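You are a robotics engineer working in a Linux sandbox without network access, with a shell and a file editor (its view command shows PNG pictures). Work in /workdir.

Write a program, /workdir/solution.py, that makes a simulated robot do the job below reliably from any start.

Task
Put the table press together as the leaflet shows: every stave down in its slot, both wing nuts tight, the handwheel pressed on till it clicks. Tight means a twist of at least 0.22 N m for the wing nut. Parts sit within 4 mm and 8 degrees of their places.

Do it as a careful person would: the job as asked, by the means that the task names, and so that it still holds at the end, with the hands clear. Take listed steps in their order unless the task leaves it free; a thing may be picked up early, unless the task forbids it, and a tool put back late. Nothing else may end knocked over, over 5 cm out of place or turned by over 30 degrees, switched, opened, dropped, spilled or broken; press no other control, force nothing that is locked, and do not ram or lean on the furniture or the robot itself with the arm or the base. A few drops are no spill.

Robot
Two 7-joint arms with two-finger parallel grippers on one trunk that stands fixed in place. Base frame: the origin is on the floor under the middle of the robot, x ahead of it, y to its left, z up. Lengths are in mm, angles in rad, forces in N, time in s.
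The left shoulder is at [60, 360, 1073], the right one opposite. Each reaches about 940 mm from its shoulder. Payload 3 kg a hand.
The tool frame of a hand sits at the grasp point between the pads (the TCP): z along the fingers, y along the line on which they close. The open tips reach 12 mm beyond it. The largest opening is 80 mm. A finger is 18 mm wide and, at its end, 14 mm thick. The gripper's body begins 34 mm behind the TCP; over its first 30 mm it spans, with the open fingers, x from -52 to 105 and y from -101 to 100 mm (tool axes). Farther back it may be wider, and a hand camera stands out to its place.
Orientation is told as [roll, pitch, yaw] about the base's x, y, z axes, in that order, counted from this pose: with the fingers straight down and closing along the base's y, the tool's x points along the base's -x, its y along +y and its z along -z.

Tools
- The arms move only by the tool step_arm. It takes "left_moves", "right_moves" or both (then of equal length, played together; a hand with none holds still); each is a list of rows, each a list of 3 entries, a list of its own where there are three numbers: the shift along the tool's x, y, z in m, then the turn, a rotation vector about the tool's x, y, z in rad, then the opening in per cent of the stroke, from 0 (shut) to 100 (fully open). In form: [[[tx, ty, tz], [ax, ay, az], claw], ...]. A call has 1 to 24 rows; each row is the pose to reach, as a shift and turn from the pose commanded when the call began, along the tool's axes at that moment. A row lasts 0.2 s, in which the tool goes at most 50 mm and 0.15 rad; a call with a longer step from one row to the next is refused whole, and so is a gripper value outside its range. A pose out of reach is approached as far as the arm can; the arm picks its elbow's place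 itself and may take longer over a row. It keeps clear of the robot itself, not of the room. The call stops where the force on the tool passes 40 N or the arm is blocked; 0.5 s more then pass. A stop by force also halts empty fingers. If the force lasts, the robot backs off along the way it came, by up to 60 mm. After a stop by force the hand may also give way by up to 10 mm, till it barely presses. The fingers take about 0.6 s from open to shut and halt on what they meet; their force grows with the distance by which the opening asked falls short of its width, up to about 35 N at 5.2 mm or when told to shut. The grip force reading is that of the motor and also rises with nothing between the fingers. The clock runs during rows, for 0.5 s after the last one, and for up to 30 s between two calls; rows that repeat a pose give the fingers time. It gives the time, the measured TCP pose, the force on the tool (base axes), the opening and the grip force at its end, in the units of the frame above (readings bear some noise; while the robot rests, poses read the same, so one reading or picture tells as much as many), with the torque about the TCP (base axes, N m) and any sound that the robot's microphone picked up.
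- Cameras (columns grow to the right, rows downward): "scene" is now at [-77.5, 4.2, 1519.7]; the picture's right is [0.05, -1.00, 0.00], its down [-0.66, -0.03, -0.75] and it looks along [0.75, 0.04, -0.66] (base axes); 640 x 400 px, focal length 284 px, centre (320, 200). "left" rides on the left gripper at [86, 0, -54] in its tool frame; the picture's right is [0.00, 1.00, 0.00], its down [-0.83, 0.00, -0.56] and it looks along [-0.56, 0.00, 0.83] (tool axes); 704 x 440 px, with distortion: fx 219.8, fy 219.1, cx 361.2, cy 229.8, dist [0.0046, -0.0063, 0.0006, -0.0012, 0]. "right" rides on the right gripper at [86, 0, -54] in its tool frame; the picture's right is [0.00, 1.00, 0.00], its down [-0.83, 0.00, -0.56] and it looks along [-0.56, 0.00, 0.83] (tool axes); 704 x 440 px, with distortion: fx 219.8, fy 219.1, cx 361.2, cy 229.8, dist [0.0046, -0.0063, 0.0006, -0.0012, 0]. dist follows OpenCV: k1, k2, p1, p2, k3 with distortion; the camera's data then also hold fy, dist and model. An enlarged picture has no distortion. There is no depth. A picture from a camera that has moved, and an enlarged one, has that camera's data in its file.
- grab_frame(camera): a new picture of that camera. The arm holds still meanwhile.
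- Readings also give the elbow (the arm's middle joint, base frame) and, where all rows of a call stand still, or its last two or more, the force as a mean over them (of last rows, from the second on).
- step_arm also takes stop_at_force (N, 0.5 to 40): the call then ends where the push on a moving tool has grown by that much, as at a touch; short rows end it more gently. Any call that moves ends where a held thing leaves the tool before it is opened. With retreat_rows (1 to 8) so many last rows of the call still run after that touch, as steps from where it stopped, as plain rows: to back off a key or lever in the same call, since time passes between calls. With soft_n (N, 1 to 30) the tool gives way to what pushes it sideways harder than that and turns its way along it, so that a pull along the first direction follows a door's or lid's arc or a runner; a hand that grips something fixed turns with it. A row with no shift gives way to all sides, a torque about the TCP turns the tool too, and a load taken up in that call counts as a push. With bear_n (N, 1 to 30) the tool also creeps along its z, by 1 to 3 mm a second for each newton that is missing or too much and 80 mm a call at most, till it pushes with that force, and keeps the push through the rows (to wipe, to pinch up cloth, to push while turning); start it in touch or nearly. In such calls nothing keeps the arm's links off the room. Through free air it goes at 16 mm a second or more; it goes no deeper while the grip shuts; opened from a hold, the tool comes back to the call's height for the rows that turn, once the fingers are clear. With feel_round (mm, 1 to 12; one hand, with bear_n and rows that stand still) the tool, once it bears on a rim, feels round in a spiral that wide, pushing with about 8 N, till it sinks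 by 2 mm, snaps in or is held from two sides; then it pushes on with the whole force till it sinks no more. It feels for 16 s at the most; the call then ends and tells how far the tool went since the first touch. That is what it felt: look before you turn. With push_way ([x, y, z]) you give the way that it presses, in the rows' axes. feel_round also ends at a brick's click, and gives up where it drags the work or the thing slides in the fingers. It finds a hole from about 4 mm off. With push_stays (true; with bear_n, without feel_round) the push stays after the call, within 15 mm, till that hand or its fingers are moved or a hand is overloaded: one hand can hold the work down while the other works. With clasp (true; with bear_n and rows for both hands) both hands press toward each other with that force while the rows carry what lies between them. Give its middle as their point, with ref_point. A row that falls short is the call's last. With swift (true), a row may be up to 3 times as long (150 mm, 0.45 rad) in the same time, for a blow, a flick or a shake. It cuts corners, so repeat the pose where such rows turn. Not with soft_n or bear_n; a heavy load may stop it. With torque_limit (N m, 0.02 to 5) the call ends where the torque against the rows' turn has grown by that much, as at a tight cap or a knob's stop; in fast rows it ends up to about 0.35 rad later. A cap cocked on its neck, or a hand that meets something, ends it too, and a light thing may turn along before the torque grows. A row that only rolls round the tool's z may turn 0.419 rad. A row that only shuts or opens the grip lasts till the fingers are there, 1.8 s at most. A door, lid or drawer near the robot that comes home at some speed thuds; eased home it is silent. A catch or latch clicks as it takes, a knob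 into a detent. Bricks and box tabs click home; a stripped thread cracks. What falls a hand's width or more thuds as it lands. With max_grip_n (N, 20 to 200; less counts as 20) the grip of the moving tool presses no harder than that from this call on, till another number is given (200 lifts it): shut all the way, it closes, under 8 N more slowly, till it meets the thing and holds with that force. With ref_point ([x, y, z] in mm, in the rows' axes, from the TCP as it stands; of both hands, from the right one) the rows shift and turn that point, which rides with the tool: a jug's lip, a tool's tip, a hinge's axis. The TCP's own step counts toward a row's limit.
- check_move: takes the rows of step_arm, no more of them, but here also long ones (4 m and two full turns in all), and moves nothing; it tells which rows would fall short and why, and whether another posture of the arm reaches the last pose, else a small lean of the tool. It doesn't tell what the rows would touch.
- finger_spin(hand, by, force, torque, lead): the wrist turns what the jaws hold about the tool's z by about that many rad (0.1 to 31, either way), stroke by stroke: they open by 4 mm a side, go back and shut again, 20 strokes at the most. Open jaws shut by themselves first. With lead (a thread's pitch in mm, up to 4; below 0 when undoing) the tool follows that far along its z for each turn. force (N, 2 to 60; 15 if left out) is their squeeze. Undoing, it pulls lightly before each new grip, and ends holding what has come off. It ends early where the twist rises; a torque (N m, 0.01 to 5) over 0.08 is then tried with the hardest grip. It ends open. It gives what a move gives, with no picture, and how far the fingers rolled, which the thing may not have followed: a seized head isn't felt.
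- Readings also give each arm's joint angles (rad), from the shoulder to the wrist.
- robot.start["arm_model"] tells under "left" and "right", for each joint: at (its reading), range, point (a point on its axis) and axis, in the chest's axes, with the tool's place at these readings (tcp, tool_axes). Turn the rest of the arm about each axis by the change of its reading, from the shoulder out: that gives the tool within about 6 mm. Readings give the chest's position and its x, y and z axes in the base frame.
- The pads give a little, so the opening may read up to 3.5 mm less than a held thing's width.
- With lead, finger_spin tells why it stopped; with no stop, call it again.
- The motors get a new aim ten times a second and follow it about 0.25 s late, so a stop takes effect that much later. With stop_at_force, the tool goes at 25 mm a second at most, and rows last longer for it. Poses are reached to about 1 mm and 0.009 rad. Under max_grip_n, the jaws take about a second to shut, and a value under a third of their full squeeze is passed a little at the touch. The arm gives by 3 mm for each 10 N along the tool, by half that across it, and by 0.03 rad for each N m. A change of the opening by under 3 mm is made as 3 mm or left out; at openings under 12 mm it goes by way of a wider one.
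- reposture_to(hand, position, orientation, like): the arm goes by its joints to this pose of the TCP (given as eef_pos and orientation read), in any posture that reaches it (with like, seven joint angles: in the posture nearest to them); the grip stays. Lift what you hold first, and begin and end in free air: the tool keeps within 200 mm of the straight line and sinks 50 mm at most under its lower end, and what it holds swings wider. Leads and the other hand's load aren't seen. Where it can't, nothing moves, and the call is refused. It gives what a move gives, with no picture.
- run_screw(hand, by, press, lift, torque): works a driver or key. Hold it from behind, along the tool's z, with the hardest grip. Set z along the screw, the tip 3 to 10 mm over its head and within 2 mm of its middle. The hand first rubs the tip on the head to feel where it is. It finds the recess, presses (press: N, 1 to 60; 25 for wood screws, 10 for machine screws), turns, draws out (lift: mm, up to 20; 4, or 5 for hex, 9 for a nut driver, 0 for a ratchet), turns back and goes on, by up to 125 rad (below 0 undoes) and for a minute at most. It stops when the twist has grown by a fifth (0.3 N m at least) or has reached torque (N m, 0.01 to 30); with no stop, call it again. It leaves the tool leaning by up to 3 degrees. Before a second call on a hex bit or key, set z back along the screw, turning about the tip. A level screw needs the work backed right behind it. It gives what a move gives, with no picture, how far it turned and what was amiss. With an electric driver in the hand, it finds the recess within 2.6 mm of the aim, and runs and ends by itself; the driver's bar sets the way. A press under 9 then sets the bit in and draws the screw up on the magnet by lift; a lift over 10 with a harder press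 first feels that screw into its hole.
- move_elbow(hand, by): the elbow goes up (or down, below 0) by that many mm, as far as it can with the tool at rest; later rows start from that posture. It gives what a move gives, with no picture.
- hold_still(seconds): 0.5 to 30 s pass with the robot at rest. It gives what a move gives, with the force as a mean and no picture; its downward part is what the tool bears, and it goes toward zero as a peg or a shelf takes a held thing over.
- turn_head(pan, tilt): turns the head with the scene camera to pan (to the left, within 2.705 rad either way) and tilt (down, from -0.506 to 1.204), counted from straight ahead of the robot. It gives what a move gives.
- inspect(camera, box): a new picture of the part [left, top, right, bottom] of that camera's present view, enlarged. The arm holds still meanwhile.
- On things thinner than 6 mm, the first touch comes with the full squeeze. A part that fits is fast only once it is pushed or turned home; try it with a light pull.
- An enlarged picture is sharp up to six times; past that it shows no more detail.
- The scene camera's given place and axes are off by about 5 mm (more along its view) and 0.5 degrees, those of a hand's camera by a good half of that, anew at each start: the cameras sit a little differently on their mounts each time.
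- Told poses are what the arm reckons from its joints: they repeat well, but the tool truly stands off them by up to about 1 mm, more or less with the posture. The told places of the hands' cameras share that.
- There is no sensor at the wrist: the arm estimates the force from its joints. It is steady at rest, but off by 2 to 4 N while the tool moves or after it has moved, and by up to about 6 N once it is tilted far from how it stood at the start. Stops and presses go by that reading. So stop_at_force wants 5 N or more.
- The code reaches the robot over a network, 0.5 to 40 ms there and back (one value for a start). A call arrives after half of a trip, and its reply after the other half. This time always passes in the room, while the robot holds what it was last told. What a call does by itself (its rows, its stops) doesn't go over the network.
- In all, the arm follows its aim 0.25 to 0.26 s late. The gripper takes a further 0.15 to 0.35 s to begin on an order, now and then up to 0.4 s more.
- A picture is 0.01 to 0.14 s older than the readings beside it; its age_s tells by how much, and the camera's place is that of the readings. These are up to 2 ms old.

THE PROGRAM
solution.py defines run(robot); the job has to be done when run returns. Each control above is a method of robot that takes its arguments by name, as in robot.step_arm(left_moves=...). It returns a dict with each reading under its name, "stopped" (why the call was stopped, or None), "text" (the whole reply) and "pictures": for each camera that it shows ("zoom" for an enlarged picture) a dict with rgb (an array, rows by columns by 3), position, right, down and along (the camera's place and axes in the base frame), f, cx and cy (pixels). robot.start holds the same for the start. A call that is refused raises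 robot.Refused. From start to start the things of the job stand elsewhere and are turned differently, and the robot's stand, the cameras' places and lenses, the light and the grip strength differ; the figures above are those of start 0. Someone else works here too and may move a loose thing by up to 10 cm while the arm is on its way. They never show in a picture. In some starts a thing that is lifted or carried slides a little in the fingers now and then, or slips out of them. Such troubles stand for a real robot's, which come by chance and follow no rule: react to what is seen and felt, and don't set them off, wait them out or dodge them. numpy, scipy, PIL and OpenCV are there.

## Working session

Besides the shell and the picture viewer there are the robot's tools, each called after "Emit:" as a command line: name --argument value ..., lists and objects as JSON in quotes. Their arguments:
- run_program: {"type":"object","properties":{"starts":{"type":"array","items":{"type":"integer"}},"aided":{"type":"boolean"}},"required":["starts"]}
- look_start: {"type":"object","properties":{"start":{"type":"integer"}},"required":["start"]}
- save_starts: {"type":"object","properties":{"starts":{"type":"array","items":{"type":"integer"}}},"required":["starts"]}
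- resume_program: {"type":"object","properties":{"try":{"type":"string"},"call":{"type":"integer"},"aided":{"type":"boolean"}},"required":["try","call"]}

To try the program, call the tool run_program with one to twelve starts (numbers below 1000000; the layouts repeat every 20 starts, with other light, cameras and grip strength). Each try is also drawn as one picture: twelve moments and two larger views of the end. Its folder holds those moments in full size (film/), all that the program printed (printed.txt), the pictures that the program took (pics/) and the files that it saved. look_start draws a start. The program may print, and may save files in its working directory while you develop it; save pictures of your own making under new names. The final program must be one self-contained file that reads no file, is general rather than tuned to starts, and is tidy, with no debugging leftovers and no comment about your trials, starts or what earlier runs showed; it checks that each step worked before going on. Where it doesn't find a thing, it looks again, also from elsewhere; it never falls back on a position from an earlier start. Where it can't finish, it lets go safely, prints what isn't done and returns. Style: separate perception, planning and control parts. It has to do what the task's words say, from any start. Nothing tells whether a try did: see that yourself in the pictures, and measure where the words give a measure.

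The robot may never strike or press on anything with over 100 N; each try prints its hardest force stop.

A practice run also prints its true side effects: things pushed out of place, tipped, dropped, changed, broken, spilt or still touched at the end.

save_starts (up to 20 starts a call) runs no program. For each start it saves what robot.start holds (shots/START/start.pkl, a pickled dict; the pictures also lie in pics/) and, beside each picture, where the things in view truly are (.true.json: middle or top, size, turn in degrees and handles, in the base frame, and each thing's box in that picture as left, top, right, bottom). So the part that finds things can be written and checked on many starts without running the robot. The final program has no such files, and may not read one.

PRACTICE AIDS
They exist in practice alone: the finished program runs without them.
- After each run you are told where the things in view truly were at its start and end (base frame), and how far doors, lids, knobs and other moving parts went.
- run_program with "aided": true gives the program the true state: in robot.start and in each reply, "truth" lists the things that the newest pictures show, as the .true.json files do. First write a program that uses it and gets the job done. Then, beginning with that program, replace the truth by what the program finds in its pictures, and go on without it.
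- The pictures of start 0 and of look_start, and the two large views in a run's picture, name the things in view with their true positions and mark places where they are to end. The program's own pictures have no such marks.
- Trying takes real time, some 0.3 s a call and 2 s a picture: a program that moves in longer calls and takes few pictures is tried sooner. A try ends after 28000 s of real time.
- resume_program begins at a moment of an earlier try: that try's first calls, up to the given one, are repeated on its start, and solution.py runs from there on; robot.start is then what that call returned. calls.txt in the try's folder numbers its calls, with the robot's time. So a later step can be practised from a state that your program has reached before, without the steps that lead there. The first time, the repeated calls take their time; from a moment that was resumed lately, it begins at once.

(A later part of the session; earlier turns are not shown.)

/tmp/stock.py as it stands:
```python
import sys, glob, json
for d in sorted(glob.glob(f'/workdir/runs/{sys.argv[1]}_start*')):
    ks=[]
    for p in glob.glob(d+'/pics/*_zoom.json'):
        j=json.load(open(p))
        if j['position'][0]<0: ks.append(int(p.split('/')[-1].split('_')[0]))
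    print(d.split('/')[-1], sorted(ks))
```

Emit:
run_program --starts '[431,432,433,434,435,436,437,438,439,440]'

```text
start 431: the program ran to its end; ended at 1152 s after 681 calls; force stops 0; side effects: none; picture: runs/048_start431/film.png
truly, at the start (base frame, mm): strainer plate middle [714.0, 440.0, 754.0], turned -125.0 degrees; hoop middle [894.0, 178.0, 755.0], turned -89.0 degrees; press head middle [876.0, -325.0, 797.0], turned 75.0 degrees; stave middle [611.0, 224.0, 798.0], turned -61.0 degrees; stave middle [633.0, 184.0, 798.0], turned -61.0 degrees; stave middle [655.0, 143.0, 798.0], turned -61.0 degrees; stave middle [678.0, 103.0, 798.0], turned -61.0 degrees; stave middle [651.0, 246.0, 798.0], turned -61.0 degrees; stave middle [673.0, 206.0, 798.0], turned -61.0 degrees; stave middle [696.0, 166.0, 798.0], turned -61.0 degrees; stave middle [718.0, 126.0, 798.0], turned -61.0 degrees; stave middle [691.0, 269.0, 798.0], turned -61.0 degrees; stave middle [713.0, 228.0, 798.0], turned -61.0 degrees; stave middle [736.0, 188.0, 798.0], turned -61.0 degrees; stave middle [758.0, 148.0, 798.0], turned -61.0 degrees; washer middle [629.0, -420.0, 762.0], turned -83.0 degrees
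truly, at the end (base frame, mm): strainer plate middle [790.0, -50.0, 797.0], turned -154.0 degrees; hoop middle [791.0, -50.0, 877.0], turned -90.0 degrees; press head middle [789.0, -50.0, 955.0], turned 90.0 degrees; stave middle [790.0, -113.0, 825.0], turned -90.0 degrees; stave middle [822.0, -104.0, 825.0], turned -60.0 degrees; stave middle [844.0, -81.0, 825.0], turned -30.0 degrees; stave middle [844.0, -19.0, 825.0], turned -150.0 degrees; stave middle [759.0, -105.0, 825.0], turned -120.0 degrees; stave middle [790.0, 12.0, 825.0], turned -90.0 degrees; stave middle [821.0, 4.0, 825.0], turned -120.0 degrees; stave middle [853.0, -50.0, 825.0], turned 0.0 degrees; stave middle [736.0, -82.0, 825.0], turned -150.0 degrees; stave middle [736.0, -19.0, 825.0], turned -30.0 degrees; stave middle [758.0, 4.0, 825.0], turned -60.0 degrees; stave middle [728.0, -50.0, 825.0], turned 0.0 degrees; washer middle [790.0, 53.0, 942.0], turned -30.0 degrees

start 432: the program ran to its end; ended at 1116 s after 680 calls; force stops 0; side effects: none; picture: runs/048_start432/film.png
truly, at the start (base frame, mm): strainer plate middle [789.0, 472.0, 754.0], turned 13.0 degrees; hoop middle [853.0, 217.0, 755.0], turned -104.0 degrees; press head middle [969.0, -344.0, 797.0], turned 157.0 degrees; stave middle [608.0, 297.0, 798.0], turned -88.0 degrees; stave middle [609.0, 251.0, 798.0], turned -88.0 degrees; stave middle [611.0, 205.0, 798.0], turned -88.0 degrees; stave middle [613.0, 159.0, 798.0], turned -88.0 degrees; stave middle [654.0, 298.0, 798.0], turned -88.0 degrees; stave middle [655.0, 252.0, 798.0], turned -88.0 degrees; stave middle [657.0, 206.0, 798.0], turned -88.0 degrees; stave middle [659.0, 160.0, 798.0], turned -88.0 degrees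; stave middle [700.0, 300.0, 798.0], turned -88.0 degrees; stave middle [701.0, 254.0, 798.0], turned -88.0 degrees; stave middle [703.0, 208.0, 798.0], turned -88.0 degrees; stave middle [705.0, 162.0, 798.0], turned -88.0 degrees; washer middle [672.0, -349.0, 762.0], turned -121.0 degrees
truly, at the end (base frame, mm): strainer plate middle [790.0, -1.0, 797.0], turned -17.0 degrees; hoop middle [790.0, 1.0, 876.0], turned -119.0 degrees; press head middle [790.0, 1.0, 955.0], turned 90.0 degrees; stave middle [727.0, 0.0, 825.0], turned -180.0 degrees; stave middle [790.0, 62.0, 825.0], turned -90.0 degrees; stave middle [790.0, -62.0, 825.0], turned -90.0 degrees; stave middle [822.0, 54.0, 825.0], turned -120.0 degrees; stave middle [736.0, -31.0, 825.0], turned -150.0 degrees; stave middle [759.0, -54.0, 825.0], turned -120.0 degrees; stave middle [821.0, -54.0, 825.0], turned -60.0 degrees; stave middle [853.0, 0.0, 825.0], turned 180.0 degrees; stave middle [736.0, 32.0, 825.0], turned -30.0 degrees; stave middle [759.0, 55.0, 825.0], turned -60.0 degrees; stave middle [844.0, -31.0, 825.0], turned 150.0 degrees; stave middle [844.0, 31.0, 825.0], turned -150.0 degrees; washer middle [790.0, 102.0, 942.0], turned -30.0 degrees

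start 433: the program ran to its end; ended at 1086 s after 650 calls; force stops 0; side effects: none; picture: runs/048_start433/film.png
truly, at the start (base frame, mm): strainer plate middle [771.0, 420.0, 754.0], turned 23.0 degrees; hoop middle [898.0, 83.0, 755.0], turned -6.0 degrees; press head middle [944.0, -423.0, 797.0], turned 21.0 degrees; stave middle [626.0, 263.0, 798.0], turned -86.0 degrees; stave middle [630.0, 217.0, 798.0], turned -86.0 degrees; stave middle [633.0, 171.0, 798.0], turned -86.0 degrees; stave middle [637.0, 125.0, 798.0], turned -86.0 degrees; stave middle [672.0, 267.0, 798.0], turned -86.0 degrees; stave middle [675.0, 221.0, 798.0], turned -86.0 degrees; stave middle [679.0, 175.0, 798.0], turned -86.0 degrees; stave middle [683.0, 129.0, 798.0], turned -86.0 degrees; stave middle [718.0, 270.0, 798.0], turned -86.0 degrees; stave middle [721.0, 224.0, 798.0], turned -86.0 degrees; stave middle [725.0, 178.0, 798.0], turned -86.0 degrees; stave middle [728.0, 133.0, 798.0], turned -86.0 degrees; washer middle [657.0, -406.0, 762.0], turned -76.0 degrees
truly, at the end (base frame, mm): strainer plate middle [790.0, -50.0, 797.0], turned 8.0 degrees; hoop middle [791.0, -49.0, 876.0], turned 11.0 degrees; press head middle [790.0, -50.0, 955.0], turned 90.0 degrees; stave middle [790.0, 12.0, 825.0], turned -90.0 degrees; stave middle [790.0, -112.0, 825.0], turned -90.0 degrees; stave middle [821.0, 4.0, 825.0], turned -120.0 degrees; stave middle [845.0, -19.0, 825.0], turned -150.0 degrees; stave middle [728.0, -50.0, 825.0], turned 180.0 degrees; stave middle [736.0, -81.0, 825.0], turned -150.0 degrees; stave middle [759.0, 5.0, 825.0], turned -60.0 degrees; stave middle [853.0, -50.0, 825.0], turned 0.0 degrees; stave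 middle [736.0, -18.0, 825.0], turned -30.0 degrees; stave middle [759.0, -104.0, 825.0], turned -120.0 degrees; stave middle [821.0, -104.0, 825.0], turned -60.0 degrees; stave middle [844.0, -81.0, 825.0], turned 150.0 degrees; washer middle [790.0, 52.0, 942.0], turned -45.0 degrees

start 434: the program ran to its end; ended at 1043 s after 636 calls; force stops 0; side effects: none; picture: runs/048_start434/film.png
truly, at the start (base frame, mm): strainer plate middle [727.0, 444.0, 754.0], turned 125.0 degrees; hoop middle [861.0, 224.0, 755.0], turned 89.0 degrees; press head middle [889.0, -207.0, 797.0], turned -75.0 degrees; stave middle [607.0, 323.0, 798.0], turned -88.0 degrees; stave middle [609.0, 278.0, 798.0], turned -88.0 degrees; stave middle [611.0, 232.0, 798.0], turned -88.0 degrees; stave middle [613.0, 186.0, 798.0], turned -88.0 degrees; stave middle [653.0, 325.0, 798.0], turned -88.0 degrees; stave middle [655.0, 279.0, 798.0], turned -88.0 degrees; stave middle [657.0, 233.0, 798.0], turned -88.0 degrees; stave middle [659.0, 187.0, 798.0], turned -88.0 degrees; stave middle [699.0, 327.0, 798.0], turned -88.0 degrees; stave middle [701.0, 281.0, 798.0], turned -88.0 degrees; stave middle [703.0, 235.0, 798.0], turned -88.0 degrees; stave middle [705.0, 189.0, 798.0], turned -88.0 degrees; washer middle [684.0, -289.0, 762.0], turned -87.0 degrees
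truly, at the end (base frame, mm): strainer plate middle [789.0, 0.0, 797.0], turned 95.0 degrees; hoop middle [790.0, 0.0, 876.0], turned 73.0 degrees; press head middle [789.0, -1.0, 955.0], turned -90.0 degrees; stave middle [728.0, 0.0, 825.0], turned 180.0 degrees; stave middle [790.0, 63.0, 825.0], turned -90.0 degrees; stave middle [790.0, -62.0, 825.0], turned -90.0 degrees; stave middle [821.0, 54.0, 825.0], turned -120.0 degrees; stave middle [736.0, -31.0, 825.0], turned -150.0 degrees; stave middle [759.0, -54.0, 825.0], turned -120.0 degrees; stave middle [821.0, -54.0, 825.0], turned -59.0 degrees; stave middle [852.0, 0.0, 825.0], turned 180.0 degrees; stave middle [736.0, 32.0, 825.0], turned -30.0 degrees; stave middle [759.0, 55.0, 825.0], turned 120.0 degrees; stave middle [844.0, -31.0, 825.0], turned 150.0 degrees; stave middle [844.0, 31.0, 825.0], turned -150.0 degrees; washer middle [790.0, 102.0, 942.0], turned -23.0 degrees

start 435: the program ran to its end; ended at 1239 s after 706 calls; force stops 0; side effects: none; picture: runs/048_start435/film.png
truly, at the start (base frame, mm): strainer plate middle [688.0, 507.0, 754.0], turned -101.0 degrees; hoop middle [884.0, 303.0, 755.0], turned -124.0 degrees; press head middle [898.0, -148.0, 797.0], turned -95.0 degrees; stave middle [618.0, 393.0, 798.0], turned -94.0 degrees; stave middle [615.0, 348.0, 798.0], turned -94.0 degrees; stave middle [611.0, 302.0, 798.0], turned -94.0 degrees; stave middle [608.0, 256.0, 798.0], turned -94.0 degrees; stave middle [664.0, 390.0, 798.0], turned -94.0 degrees; stave middle [661.0, 344.0, 798.0], turned -94.0 degrees; stave middle [657.0, 298.0, 798.0], turned -94.0 degrees; stave middle [654.0, 253.0, 798.0], turned -94.0 degrees;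 stave middle [710.0, 387.0, 798.0], turned -94.0 degrees; stave middle [706.0, 341.0, 798.0], turned -94.0 degrees; stave middle [703.0, 295.0, 798.0], turned -94.0 degrees; stave middle [700.0, 249.0, 798.0], turned -94.0 degrees; washer middle [641.0, -140.0, 762.0], turned -75.0 degrees
truly, at the end (base frame, mm): strainer plate middle [789.0, 100.0, 797.0], turned -101.0 degrees; hoop middle [789.0, 100.0, 876.0], turned -93.0 degrees; press head middle [790.0, 101.0, 955.0], turned -90.0 degrees; stave middle [728.0, 100.0, 825.0], turned -180.0 degrees; stave middle [790.0, 162.0, 825.0], turned -90.0 degrees; stave middle [790.0, 37.0, 825.0], turned -90.0 degrees; stave middle [821.0, 46.0, 825.0], turned -60.0 degrees; stave middle [736.0, 68.0, 825.0], turned -150.0 degrees; stave middle [736.0, 132.0, 825.0], turned -30.0 degrees; stave middle [821.0, 154.0, 825.0], turned -120.0 degrees; stave middle [844.0, 131.0, 825.0], turned -150.0 degrees; stave middle [759.0, 46.0, 825.0], turned 60.0 degrees; stave middle [758.0, 154.0, 825.0], turned 120.0 degrees; stave middle [844.0, 69.0, 825.0], turned 150.0 degrees; stave middle [853.0, 100.0, 825.0], turned 180.0 degrees; washer middle [790.0, 202.0, 942.0], turned -45.0 degrees

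start 436: the program ran to its end; ended at 1079 s after 656 calls; force stops 0; side effects: none; picture: runs/048_start436/film.png
truly, at the start (base frame, mm): strainer plate middle [869.0, 309.0, 754.0], turned -79.0 degrees; hoop middle [866.0, 71.0, 755.0], turned -65.0 degrees; press head middle [970.0, -444.0, 797.0], turned -137.0 degrees; stave middle [596.0, 184.0, 798.0], turned -88.0 degrees; stave middle [598.0, 138.0, 798.0], turned -88.0 degrees; stave middle [599.0, 92.0, 798.0], turned -88.0 degrees; stave middle [601.0, 46.0, 798.0], turned -88.0 degrees; stave middle [642.0, 186.0, 798.0], turned -88.0 degrees; stave middle [644.0, 140.0, 798.0], turned -88.0 degrees; stave middle [645.0, 94.0, 798.0], turned -88.0 degrees; stave middle [647.0, 48.0, 798.0], turned -88.0 degrees; stave middle [688.0, 187.0, 798.0], turned -88.0 degrees; stave middle [690.0, 141.0, 798.0], turned -88.0 degrees; stave middle [691.0, 95.0, 798.0], turned -88.0 degrees; stave middle [693.0, 49.0, 798.0], turned -88.0 degrees; washer middle [692.0, -439.0, 762.0], turned -63.0 degrees
truly, at the end (base frame, mm): strainer plate middle [789.0, -99.0, 797.0], turned -78.0 degrees; hoop middle [789.0, -100.0, 876.0], turned -83.0 degrees; press head middle [790.0, -101.0, 955.0], turned -90.0 degrees; stave middle [736.0, -132.0, 825.0], turned -150.0 degrees; stave middle [790.0, -38.0, 825.0], turned -90.0 degrees; stave middle [790.0, -162.0, 825.0], turned -90.0 degrees; stave middle [822.0, -46.0, 825.0], turned -120.0 degrees; stave middle [736.0, -69.0, 825.0], turned -30.0 degrees; stave middle [759.0, -154.0, 825.0], turned -120.0 degrees; stave middle [821.0, -154.0, 825.0], turned -60.0 degrees; stave middle [845.0, -69.0, 825.0], turned -150.0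 degrees; stave middle [728.0, -100.0, 825.0], turned 180.0 degrees; stave middle [759.0, -46.0, 825.0], turned -60.0 degrees; stave middle [844.0, -131.0, 825.0], turned 150.0 degrees; stave middle [853.0, -100.0, 825.0], turned 0.0 degrees; washer middle [789.0, 1.0, 942.0], turned -15.0 degrees

start 437: the program ran to its end; ended at 1317 s after 806 calls; force stops 0; side effects: none; picture: runs/048_start437/film.png
truly, at the start (base frame, mm): strainer plate middle [829.0, 489.0, 754.0], turned -111.0 degrees; hoop middle [915.0, 284.0, 755.0], turned -94.0 degrees; press head middle [899.0, -8.0, 797.0], turned 93.0 degrees; stave middle [596.0, 404.0, 798.0], turned -77.0 degrees; stave middle [607.0, 359.0, 798.0], turned -77.0 degrees; stave middle [618.0, 314.0, 798.0], turned -77.0 degrees; stave middle [628.0, 269.0, 798.0], turned -77.0 degrees; stave middle [641.0, 414.0, 798.0], turned -77.0 degrees; stave middle [652.0, 370.0, 798.0], turned -77.0 degrees; stave middle [663.0, 325.0, 798.0], turned -77.0 degrees; stave middle [673.0, 280.0, 798.0], turned -77.0 degrees; stave middle [686.0, 425.0, 798.0], turned -77.0 degrees; stave middle [697.0, 380.0, 798.0], turned -77.0 degrees; stave middle [707.0, 335.0, 798.0], turned -77.0 degrees; stave middle [718.0, 291.0, 798.0], turned -77.0 degrees; washer middle [629.0, -313.0, 762.0], turned -91.0 degrees
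truly, at the end (base frame, mm): strainer plate middle [790.0, 49.0, 797.0], turned -141.0 degrees; hoop middle [790.0, 51.0, 876.0], turned -94.0 degrees; press head middle [789.0, 51.0, 955.0], turned 90.0 degrees; stave middle [728.0, 50.0, 825.0], turned -180.0 degrees; stave middle [790.0, 113.0, 825.0], turned -90.0 degrees; stave middle [790.0, -12.0, 825.0], turned -90.0 degrees; stave middle [844.0, 19.0, 825.0], turned -30.0 degrees; stave middle [736.0, 18.0, 825.0], turned -150.0 degrees; stave middle [758.0, -4.0, 825.0], turned -120.0 degrees; stave middle [822.0, -4.0, 825.0], turned -60.0 degrees; stave middle [844.0, 81.0, 825.0], turned -149.0 degrees; stave middle [735.0, 81.0, 825.0], turned -30.0 degrees; stave middle [758.0, 104.0, 825.0], turned -60.0 degrees; stave middle [821.0, 104.0, 825.0], turned -120.0 degrees; stave middle [853.0, 50.0, 825.0], turned 180.0 degrees; washer middle [790.0, 152.0, 942.0], turned -138.0 degrees

start 438: the program ran to its end; ended at 1392 s after 826 calls; force stops 0; side effects: none; picture: runs/048_start438/film.png
truly, at the start (base frame, mm): strainer plate middle [784.0, 384.0, 754.0], turned -87.0 degrees; hoop middle [885.0, 118.0, 755.0], turned 76.0 degrees; press head middle [970.0, -453.0, 797.0], turned -1.0 degrees; stave middle [632.0, 229.0, 798.0], turned -81.0 degrees; stave middle [639.0, 184.0, 798.0], turned -81.0 degrees; stave middle [646.0, 138.0, 798.0], turned -81.0 degrees; stave middle [653.0, 93.0, 798.0], turned -81.0 degrees; stave middle [677.0, 236.0, 798.0], turned -81.0 degrees; stave middle [684.0, 190.0, 798.0], turned -81.0 degrees; stave middle [691.0, 145.0, 798.0], turned -81.0 degrees; stave middle [698.0, 99.0, 798.0], turned -81.0 degrees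; stave middle [723.0, 243.0, 798.0], turned -81.0 degrees; stave middle [730.0, 197.0, 798.0], turned -81.0 degrees; stave middle [737.0, 152.0, 798.0], turned -81.0 degrees; stave middle [744.0, 106.0, 798.0], turned -81.0 degrees; washer middle [711.0, -315.0, 762.0], turned -119.0 degrees
truly, at the end (base frame, mm): strainer plate middle [790.0, -100.0, 797.0], turned -83.0 degrees; hoop middle [791.0, -100.0, 876.0], turned 63.0 degrees; press head middle [790.0, -101.0, 955.0], turned 90.0 degrees; stave middle [790.0, -37.0, 825.0], turned -90.0 degrees; stave middle [822.0, -154.0, 825.0], turned -60.0 degrees; stave middle [821.0, -46.0, 825.0], turned -120.0 degrees; stave middle [844.0, -69.0, 825.0], turned -150.0 degrees; stave middle [727.0, -100.0, 825.0], turned -180.0 degrees; stave middle [758.0, -154.0, 825.0], turned -120.0 degrees; stave middle [844.0, -131.0, 825.0], turned -30.0 degrees; stave middle [853.0, -100.0, 825.0], turned 0.0 degrees; stave middle [736.0, -132.0, 825.0], turned 30.0 degrees; stave middle [736.0, -69.0, 825.0], turned 150.0 degrees; stave middle [758.0, -46.0, 825.0], turned -60.0 degrees; stave middle [790.0, -162.0, 825.0], turned -90.0 degrees; washer middle [790.0, 1.0, 942.0], turned -15.0 degrees

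start 439: the program ran to its end; ended at 1181 s after 700 calls; force stops 0; side effects: none; picture: runs/048_start439/film.png
truly, at the start (base frame, mm): strainer plate middle [844.0, 335.0, 754.0], turned -179.0 degrees; hoop middle [842.0, 107.0, 755.0], turned -95.0 degrees; press head middle [859.0, -337.0, 797.0], turned 101.0 degrees; stave middle [626.0, 235.0, 798.0], turned -102.0 degrees; stave middle [616.0, 190.0, 798.0], turned -102.0 degrees; stave middle [606.0, 145.0, 798.0], turned -102.0 degrees; stave middle [597.0, 100.0, 798.0], turned -102.0 degrees; stave middle [671.0, 226.0, 798.0], turned -102.0 degrees; stave middle [661.0, 181.0, 798.0], turned -102.0 degrees; stave middle [651.0, 136.0, 798.0], turned -102.0 degrees; stave middle [642.0, 91.0, 798.0], turned -102.0 degrees; stave middle [716.0, 216.0, 798.0], turned -102.0 degrees; stave middle [706.0, 171.0, 798.0], turned -102.0 degrees; stave middle [696.0, 126.0, 798.0], turned -102.0 degrees; stave middle [687.0, 81.0, 798.0], turned -102.0 degrees; washer middle [635.0, -455.0, 762.0], turned -60.0 degrees
truly, at the end (base frame, mm): strainer plate middle [791.0, -100.0, 797.0], turned -104.0 degrees; hoop middle [791.0, -101.0, 876.0], turned -82.0 degrees; press head middle [791.0, -100.0, 955.0], turned 90.0 degrees; stave middle [736.0, -69.0, 825.0], turned -30.0 degrees; stave middle [790.0, -38.0, 825.0], turned -90.0 degrees; stave middle [790.0, -162.0, 825.0], turned -90.0 degrees; stave middle [821.0, -154.0, 825.0], turned -60.0 degrees; stave middle [727.0, -100.0, 825.0], turned 180.0 degrees; stave middle [759.0, -154.0, 825.0], turned -120.0 degrees; stave middle [821.0, -46.0, 825.0], turned -120.0 degrees; stave middle [844.0, -68.0,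 825.0], turned -150.0 degrees; stave middle [736.0, -132.0, 825.0], turned 30.0 degrees; stave middle [758.0, -46.0, 825.0], turned 120.0 degrees; stave middle [844.0, -131.0, 825.0], turned 150.0 degrees; stave middle [852.0, -100.0, 825.0], turned 1.0 degrees; washer middle [790.0, 2.0, 942.0], turned -36.0 degrees

start 440: the program ran to its end; ended at 1081 s after 665 calls; force stops 0; side effects: none; picture: runs/048_start440/film.png
truly, at the start (base frame, mm): strainer plate middle [911.0, 445.0, 754.0], turned 148.0 degrees; hoop middle [866.0, 246.0, 755.0], turned 92.0 degrees; press head middle [886.0, -135.0, 797.0], turned -103.0 degrees; stave middle [628.0, 414.0, 798.0], turned -85.0 degrees; stave middle [632.0, 368.0, 798.0], turned -85.0 degrees; stave middle [637.0, 322.0, 798.0], turned -85.0 degrees; stave middle [641.0, 276.0, 798.0], turned -85.0 degrees; stave middle [674.0, 418.0, 798.0], turned -85.0 degrees; stave middle [678.0, 372.0, 798.0], turned -85.0 degrees; stave middle [682.0, 326.0, 798.0], turned -85.0 degrees; stave middle [687.0, 281.0, 798.0], turned -85.0 degrees; stave middle [719.0, 422.0, 798.0], turned -85.0 degrees; stave middle [724.0, 377.0, 798.0], turned -85.0 degrees; stave middle [728.0, 331.0, 798.0], turned -85.0 degrees; stave middle [733.0, 285.0, 798.0], turned -85.0 degrees; washer middle [644.0, -273.0, 762.0], turned -77.0 degrees
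truly, at the end (base frame, mm): strainer plate middle [789.0, 50.0, 797.0], turned -108.0 degrees; hoop middle [790.0, 50.0, 876.0], turned 62.0 degrees; press head middle [789.0, 51.0, 955.0], turned -90.0 degrees; stave middle [728.0, 50.0, 825.0], turned 180.0 degrees; stave middle [790.0, 113.0, 825.0], turned -90.0 degrees; stave middle [790.0, -13.0, 825.0], turned -90.0 degrees; stave middle [844.0, 19.0, 825.0], turned 150.0 degrees; stave middle [736.0, 19.0, 825.0], turned -150.0 degrees; stave middle [735.0, 81.0, 825.0], turned -30.0 degrees; stave middle [821.0, -4.0, 825.0], turned -60.0 degrees; stave middle [844.0, 81.0, 825.0], turned -149.0 degrees; stave middle [759.0, -4.0, 825.0], turned 60.0 degrees; stave middle [759.0, 104.0, 825.0], turned 120.0 degrees; stave middle [821.0, 104.0, 825.0], turned -120.0 degrees; stave middle [853.0, 50.0, 825.0], turned -180.0 degrees; washer middle [790.0, 151.0, 942.0], turned -136.0 degrees
```

```bash
cd /workdir; md5sum solution.py; for s in 431 432 433 434 435 436 437 438 439 440; do echo "== $s"; cat runs/048_start$s/printed.txt; done; python3 /tmp/stock.py 048
```

```text
3e0af2c9496467d858509facbcc727ae  solution.py
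== 431
== 432
== 433
== 434
== 435
== 436
== 437
== 438
== 439
== 440
048_start431 [3, 4, 5, 6]
048_start432 [3, 4, 5, 21]
048_start433 [3, 4, 5, 6, 671, 672, 673]
048_start434 [3, 4, 5, 6]
048_start435 [3, 4, 5, 6, 259, 260, 261, 283, 284, 285, 307, 308, 309]
048_start436 [3, 4, 5, 6]
048_start437 [3, 4, 5, 6, 353, 354, 355]
048_start438 [3, 4, 5, 6, 132, 133, 134, 152, 170, 263, 264, 265, 281, 298]
048_start439 [3, 4, 5, 6, 556, 557, 558, 572, 586]
048_start440 [3, 4, 5, 6]
```

```bash
cd /workdir; python3 /tmp/endsheet.py 048 431,432,433,434,435 /tmp/e1.png; python3 /tmp/endsheet.py 048 436,437,438,439,440 /tmp/e2.png; ls -la /tmp/e1.png /tmp/e2.png; cat /tmp/endsheet.py; cat /tmp/before.py
```

```text
-rw-r--r-- 1 agent agent 2215017 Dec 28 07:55 /tmp/e1.png
-rw-r--r-- 1 agent agent 2181021 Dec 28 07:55 /tmp/e2.png
import sys, glob, json, cv2, numpy as np
run=sys.argv[1]; starts=sys.argv[2].split(','); out=sys.argv[3]
rows=[]
for s in starts:
    d=f'/workdir/runs/{run}_start{s}'
    last=cv2.imread(sorted(glob.glob(d+'/film/*.png'))[-1])
    crop=cv2.resize(last[90:260,200:470],(350,220),interpolation=cv2.INTER_CUBIC)
    cv2.putText(crop,s,(4,20),0,0.7,(0,255,255),2)
    pics=sorted(glob.glob(d+'/pics/*_zoom.png'),key=lambda p:int(p.split('/')[-1].split('_')[0]))
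    row=[crop]
    for p in (pics[-7],pics[-5],pics[-1]):
        im=cv2.imread(p)[::-1,::-1].copy(); im=cv2.resize(im,(350,220),interpolation=cv2.INTER_AREA)
        cv2.putText(im,p.split('/')[-1][:3],(4,20),0,0.6,(0,255,255),2); row.append(im)
    rows.append(np.hstack(row))
cv2.imwrite(out,np.vstack(rows))
import sys, glob, json, cv2, numpy as np
rows=[]
for a in sys.argv[2:]:
    run,k=a.split(':'); k=int(k)
    pics=sorted(glob.glob(f'/workdir/runs/{run}/pics/*_zoom.png'),key=lambda p:int(p.split('/')[-1].split('_')[0]))
    n=[int(p.split('/')[-1].split('_')[0]) for p in pics]; i=n.index(k)
    row=[]
    for j in (i-2,i-1,i+3,i+7):
        p=pics[j]; im=cv2.imread(p)
        if json.load(open(p[:-3]+'json'))['position'][0]>0: im=im[::-1,::-1].copy()
        im=cv2.resize(im,(350,220),interpolation=cv2.INTER_AREA)
        cv2.putText(im,f'{run[-3:]}:{n[j]}',(4,20),0,0.6,(0,255,255),2); row.append(im)
    rows.append(np.hstack(row))
cv2.imwrite(sys.argv[1],np.vstack(rows))
```

View /tmp/e1.png

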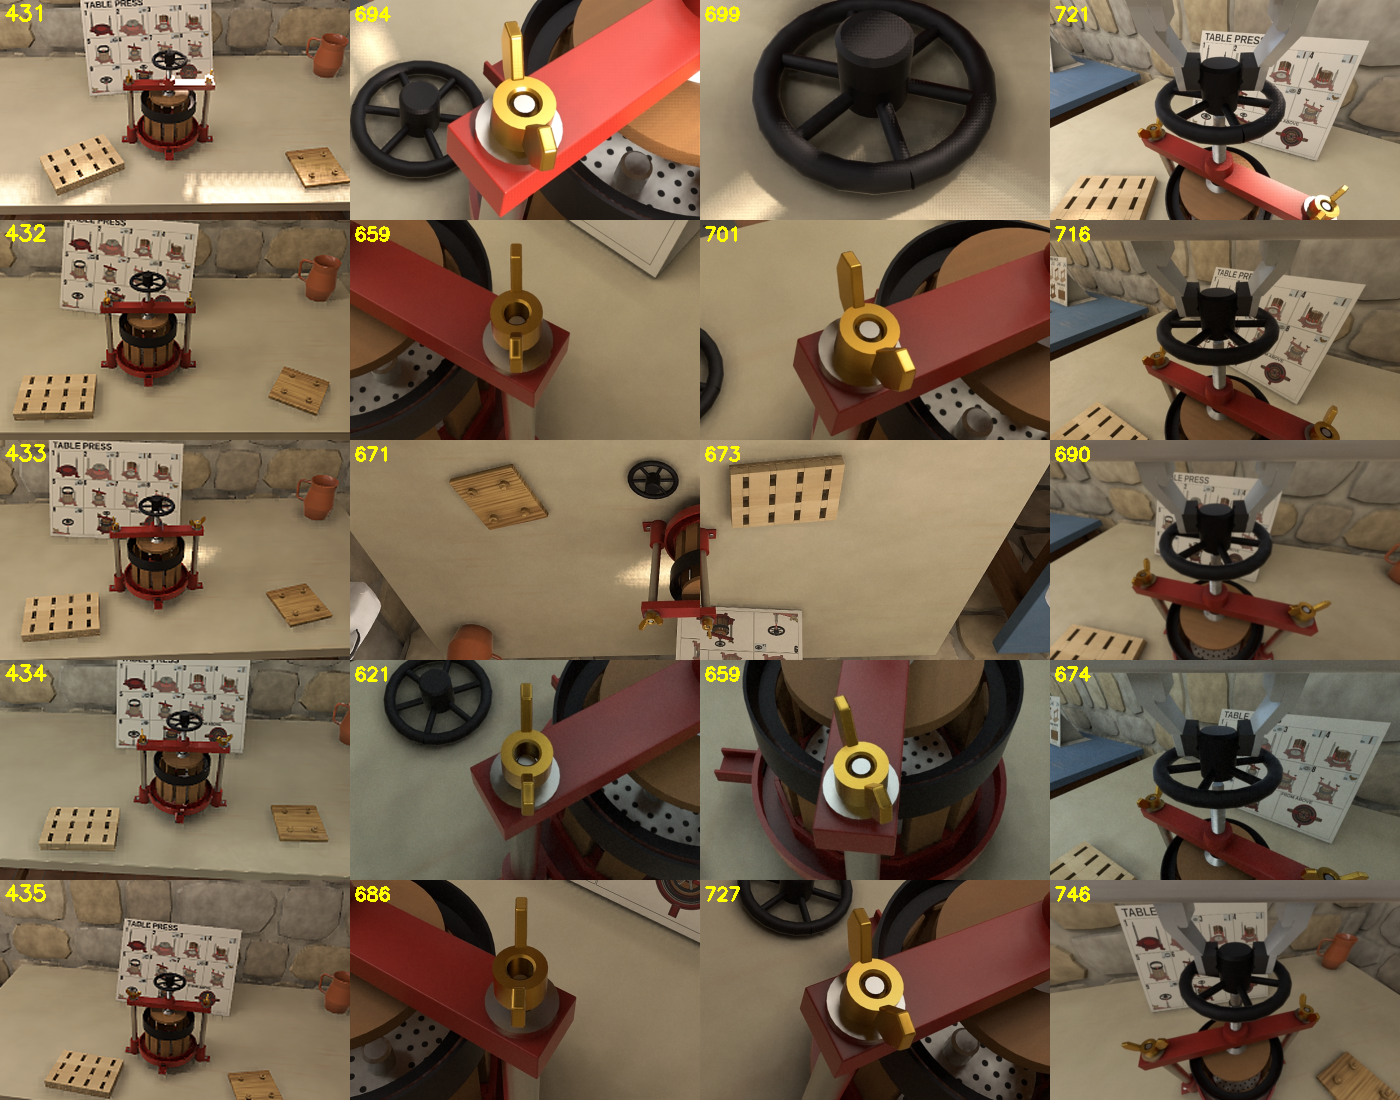

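View /tmp/e2.png

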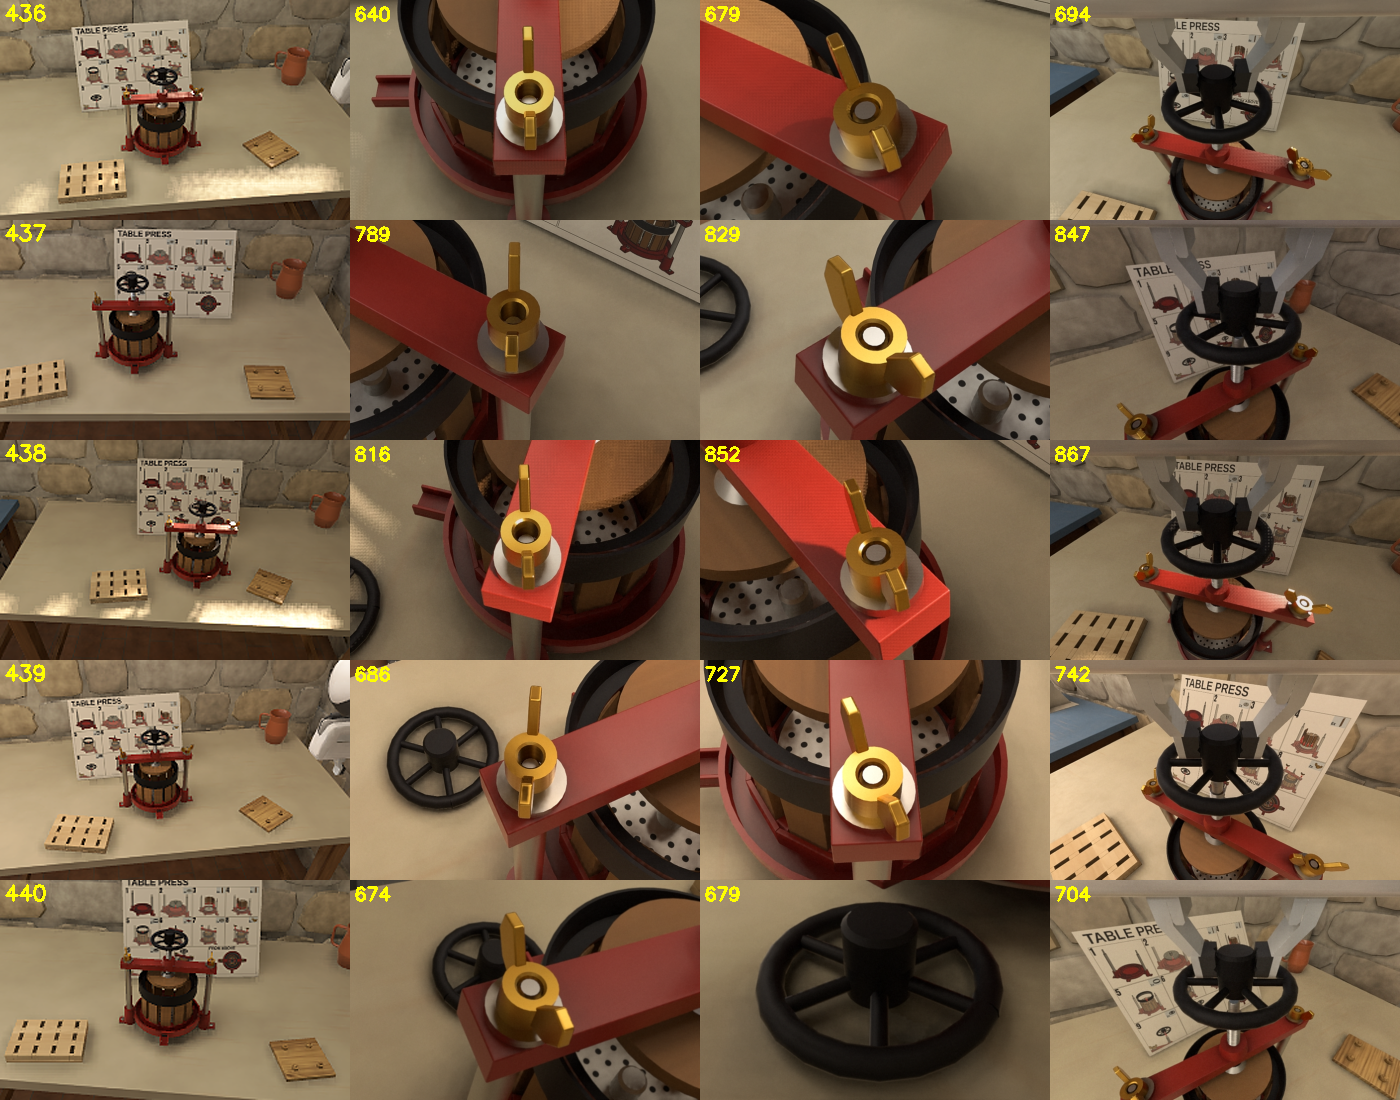

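```bash
cd /workdir; python3 /tmp/before.py /tmp/e1.png 048_start433:671 048_start435:259 048_start435:283 048_start435:307 048_start437:353; python3 /tmp/before.py /tmp/e2.png 048_start438:132 048_start438:263 048_start439:556; ls runs/048_start435; sed -n 245,315p runs/048_start435/calls.txt | cut -c1-170
```

```text
calls.txt
film
film.png
pics
printed.txt
solution.py
245 471.4 s inspect
246 472.1 s inspect
247 472.6 s check_move
248 476.7 s step_arm
249 476.7 s inspect
250 476.8 s inspect
251 476.8 s inspect
252 485.9 s reposture_to
253 485.9 s check_move
254 487.2 s step_arm
255 487.2 s inspect
256 487.2 s check_move
257 489.4 s step_arm
258 489.4 s inspect
259 489.4 s check_move
260 493.1 s step_arm
261 498.4 s reposture_to
262 498.4 s check_move
263 499.8 s step_arm
264 499.8 s inspect
265 523.7 s check_move
266 529.9 s step_arm
267 529.9 s inspect
268 530.6 s inspect
269 531.4 s check_move
270 534.8 s step_arm
271 534.8 s inspect
272 534.9 s inspect
273 534.9 s inspect
274 544.0 s reposture_to
275 544.0 s check_move
276 545.1 s step_arm
277 545.1 s inspect
278 545.2 s check_move
279 547.3 s step_arm
280 547.3 s inspect
281 547.3 s check_move
282 551.0 s step_arm
283 555.5 s reposture_to
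284 555.5 s check_move
285 556.9 s step_arm
286 556.9 s inspect
287 584.0 s check_move
288 589.8 s step_arm
289 589.8 s inspect
290 593.3 s step_arm
291 593.3 s inspect
292 596.3 s step_arm
293 597.8 s step_arm
294 599.0 s step_arm
295 600.3 s step_arm
296 600.3 s check_move
297 602.7 s step_arm
298 602.7 s inspect
299 604.8 s step_arm
300 606.3 s step_arm
301 606.3 s inspect
302 608.8 s step_arm
303 609.7 s step_arm
304 612.4 s step_arm
305 613.5 s step_arm
306 616.0 s step_arm
307 617.0 s step_arm
308 617.9 s step_arm
309 617.9 s check_move
310 618.9 s step_arm
311 618.9 s inspect
312 620.4 s check_move
313 623.1 s step_arm
314 627.2 s reposture_to
315 627.2 s check_moveTraceback (most recent call last):
  File "/tmp/before.py", line 9, in <module>
    p=pics[j]; im=cv2.imread(p)
      ~~~~^^^
IndexError: list index out of range
```

```bash
cd /workdir; sed -i 's/p=pics\[j\];/p=pics[min(j,len(pics)-1)];/' /tmp/before.py; python3 /tmp/before.py /tmp/e1.png 048_start433:671 048_start435:259 048_start435:283 048_start435:307 048_start437:353; python3 /tmp/before.py /tmp/e2.png 048_start438:132 048_start438:263 048_start439:556
```

```text
Traceback (most recent call last):
  File "/tmp/before.py", line 12, in <module>
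    cv2.putText(im,f'{run[-3:]}:{n[j]}',(4,20),0,0.6,(0,255,255),2); row.append(im)
                                 ~^^^
IndexError: list index out of range
```

View /tmp/e1.png

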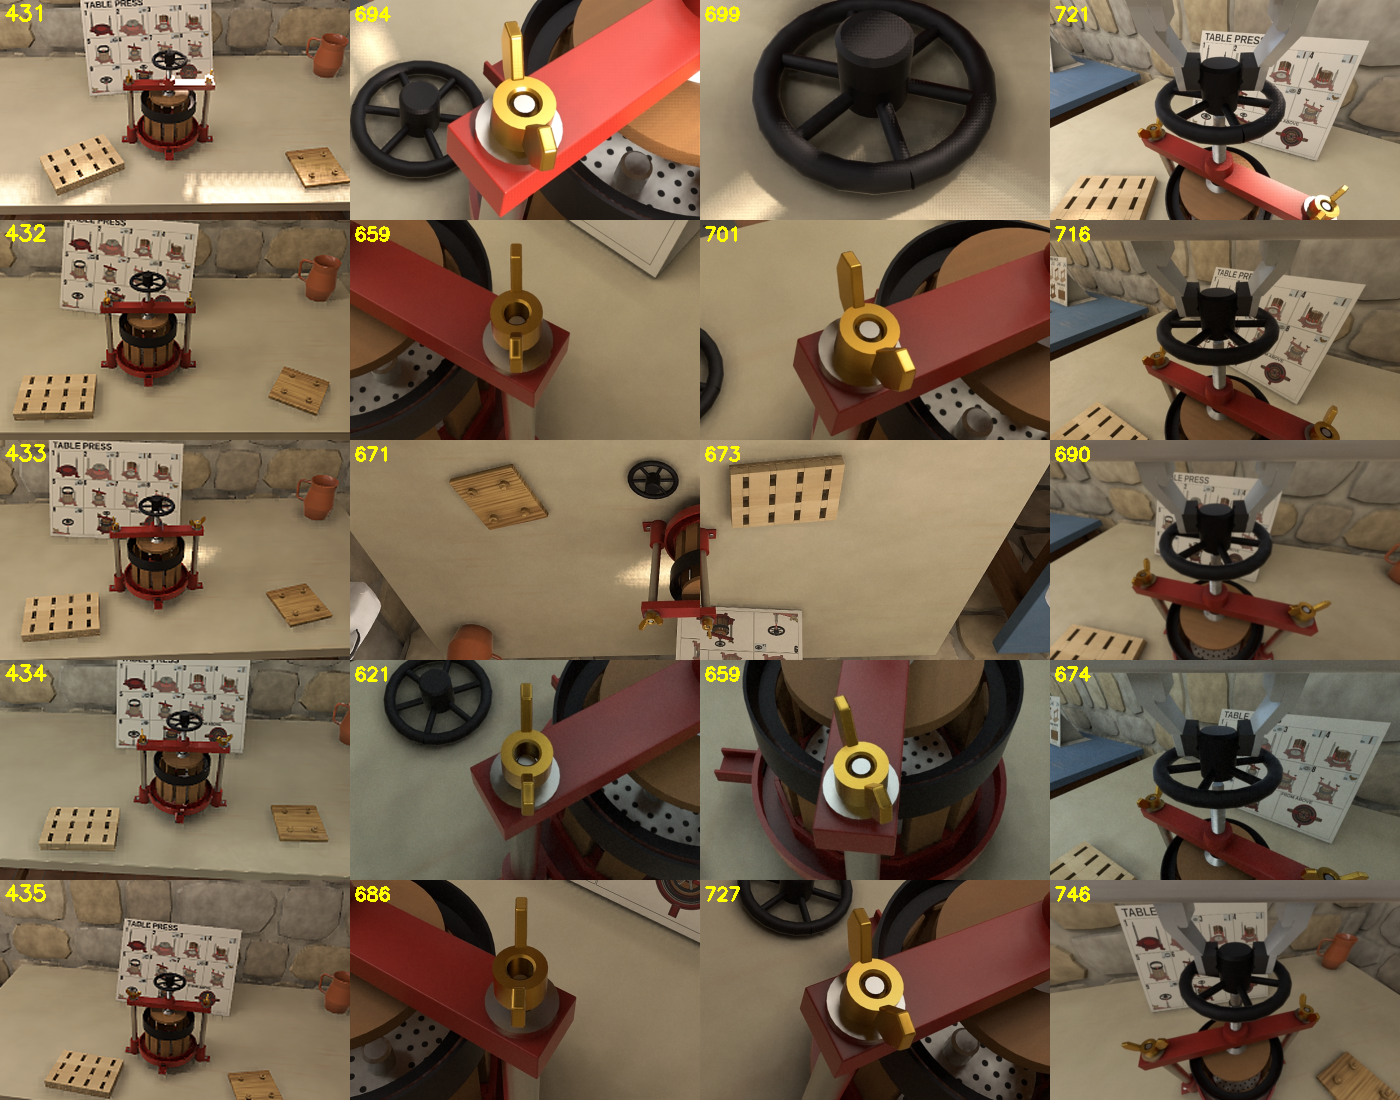

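View /tmp/e2.png

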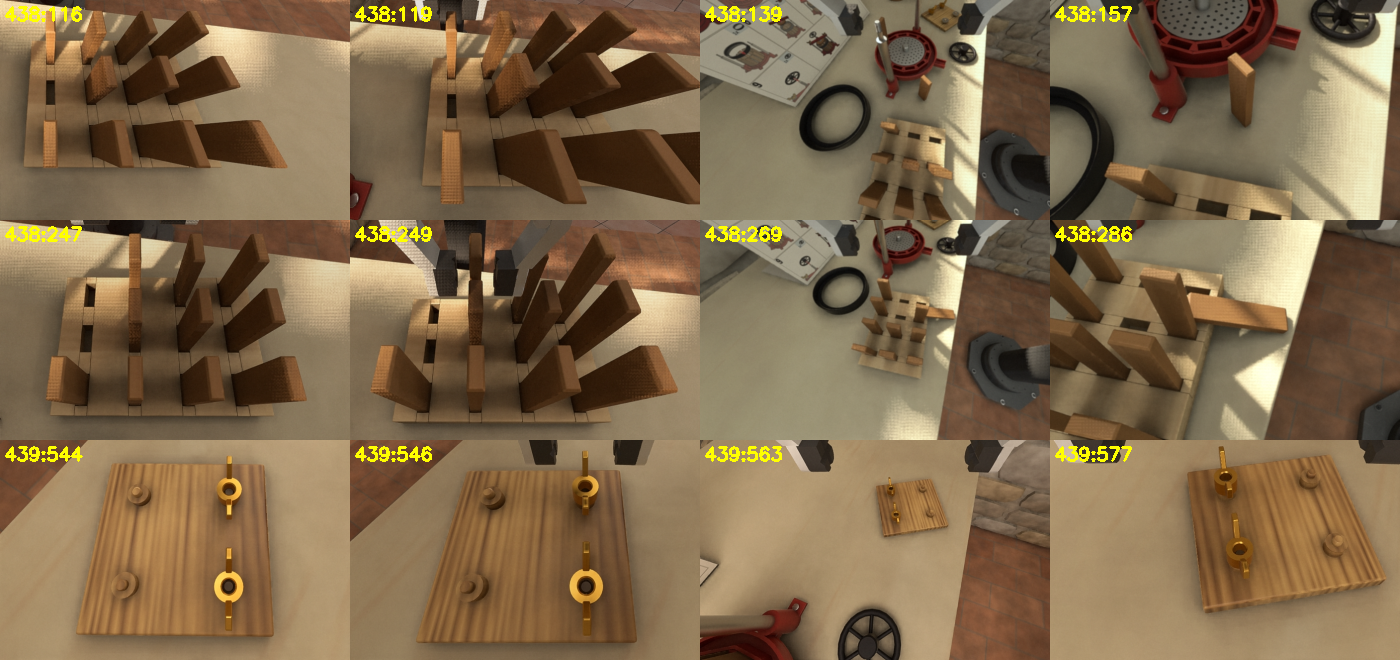

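```bash
cd /workdir; sed -i 's/p=pics\[min(j,len(pics)-1)\];/j=min(j,len(pics)-1); p=pics[j];/' /tmp/before.py; python3 /tmp/before.py /tmp/e1.png 048_start433:671 048_start435:259 048_start435:283 048_start435:307 048_start437:353
```

```text
(no output)
```

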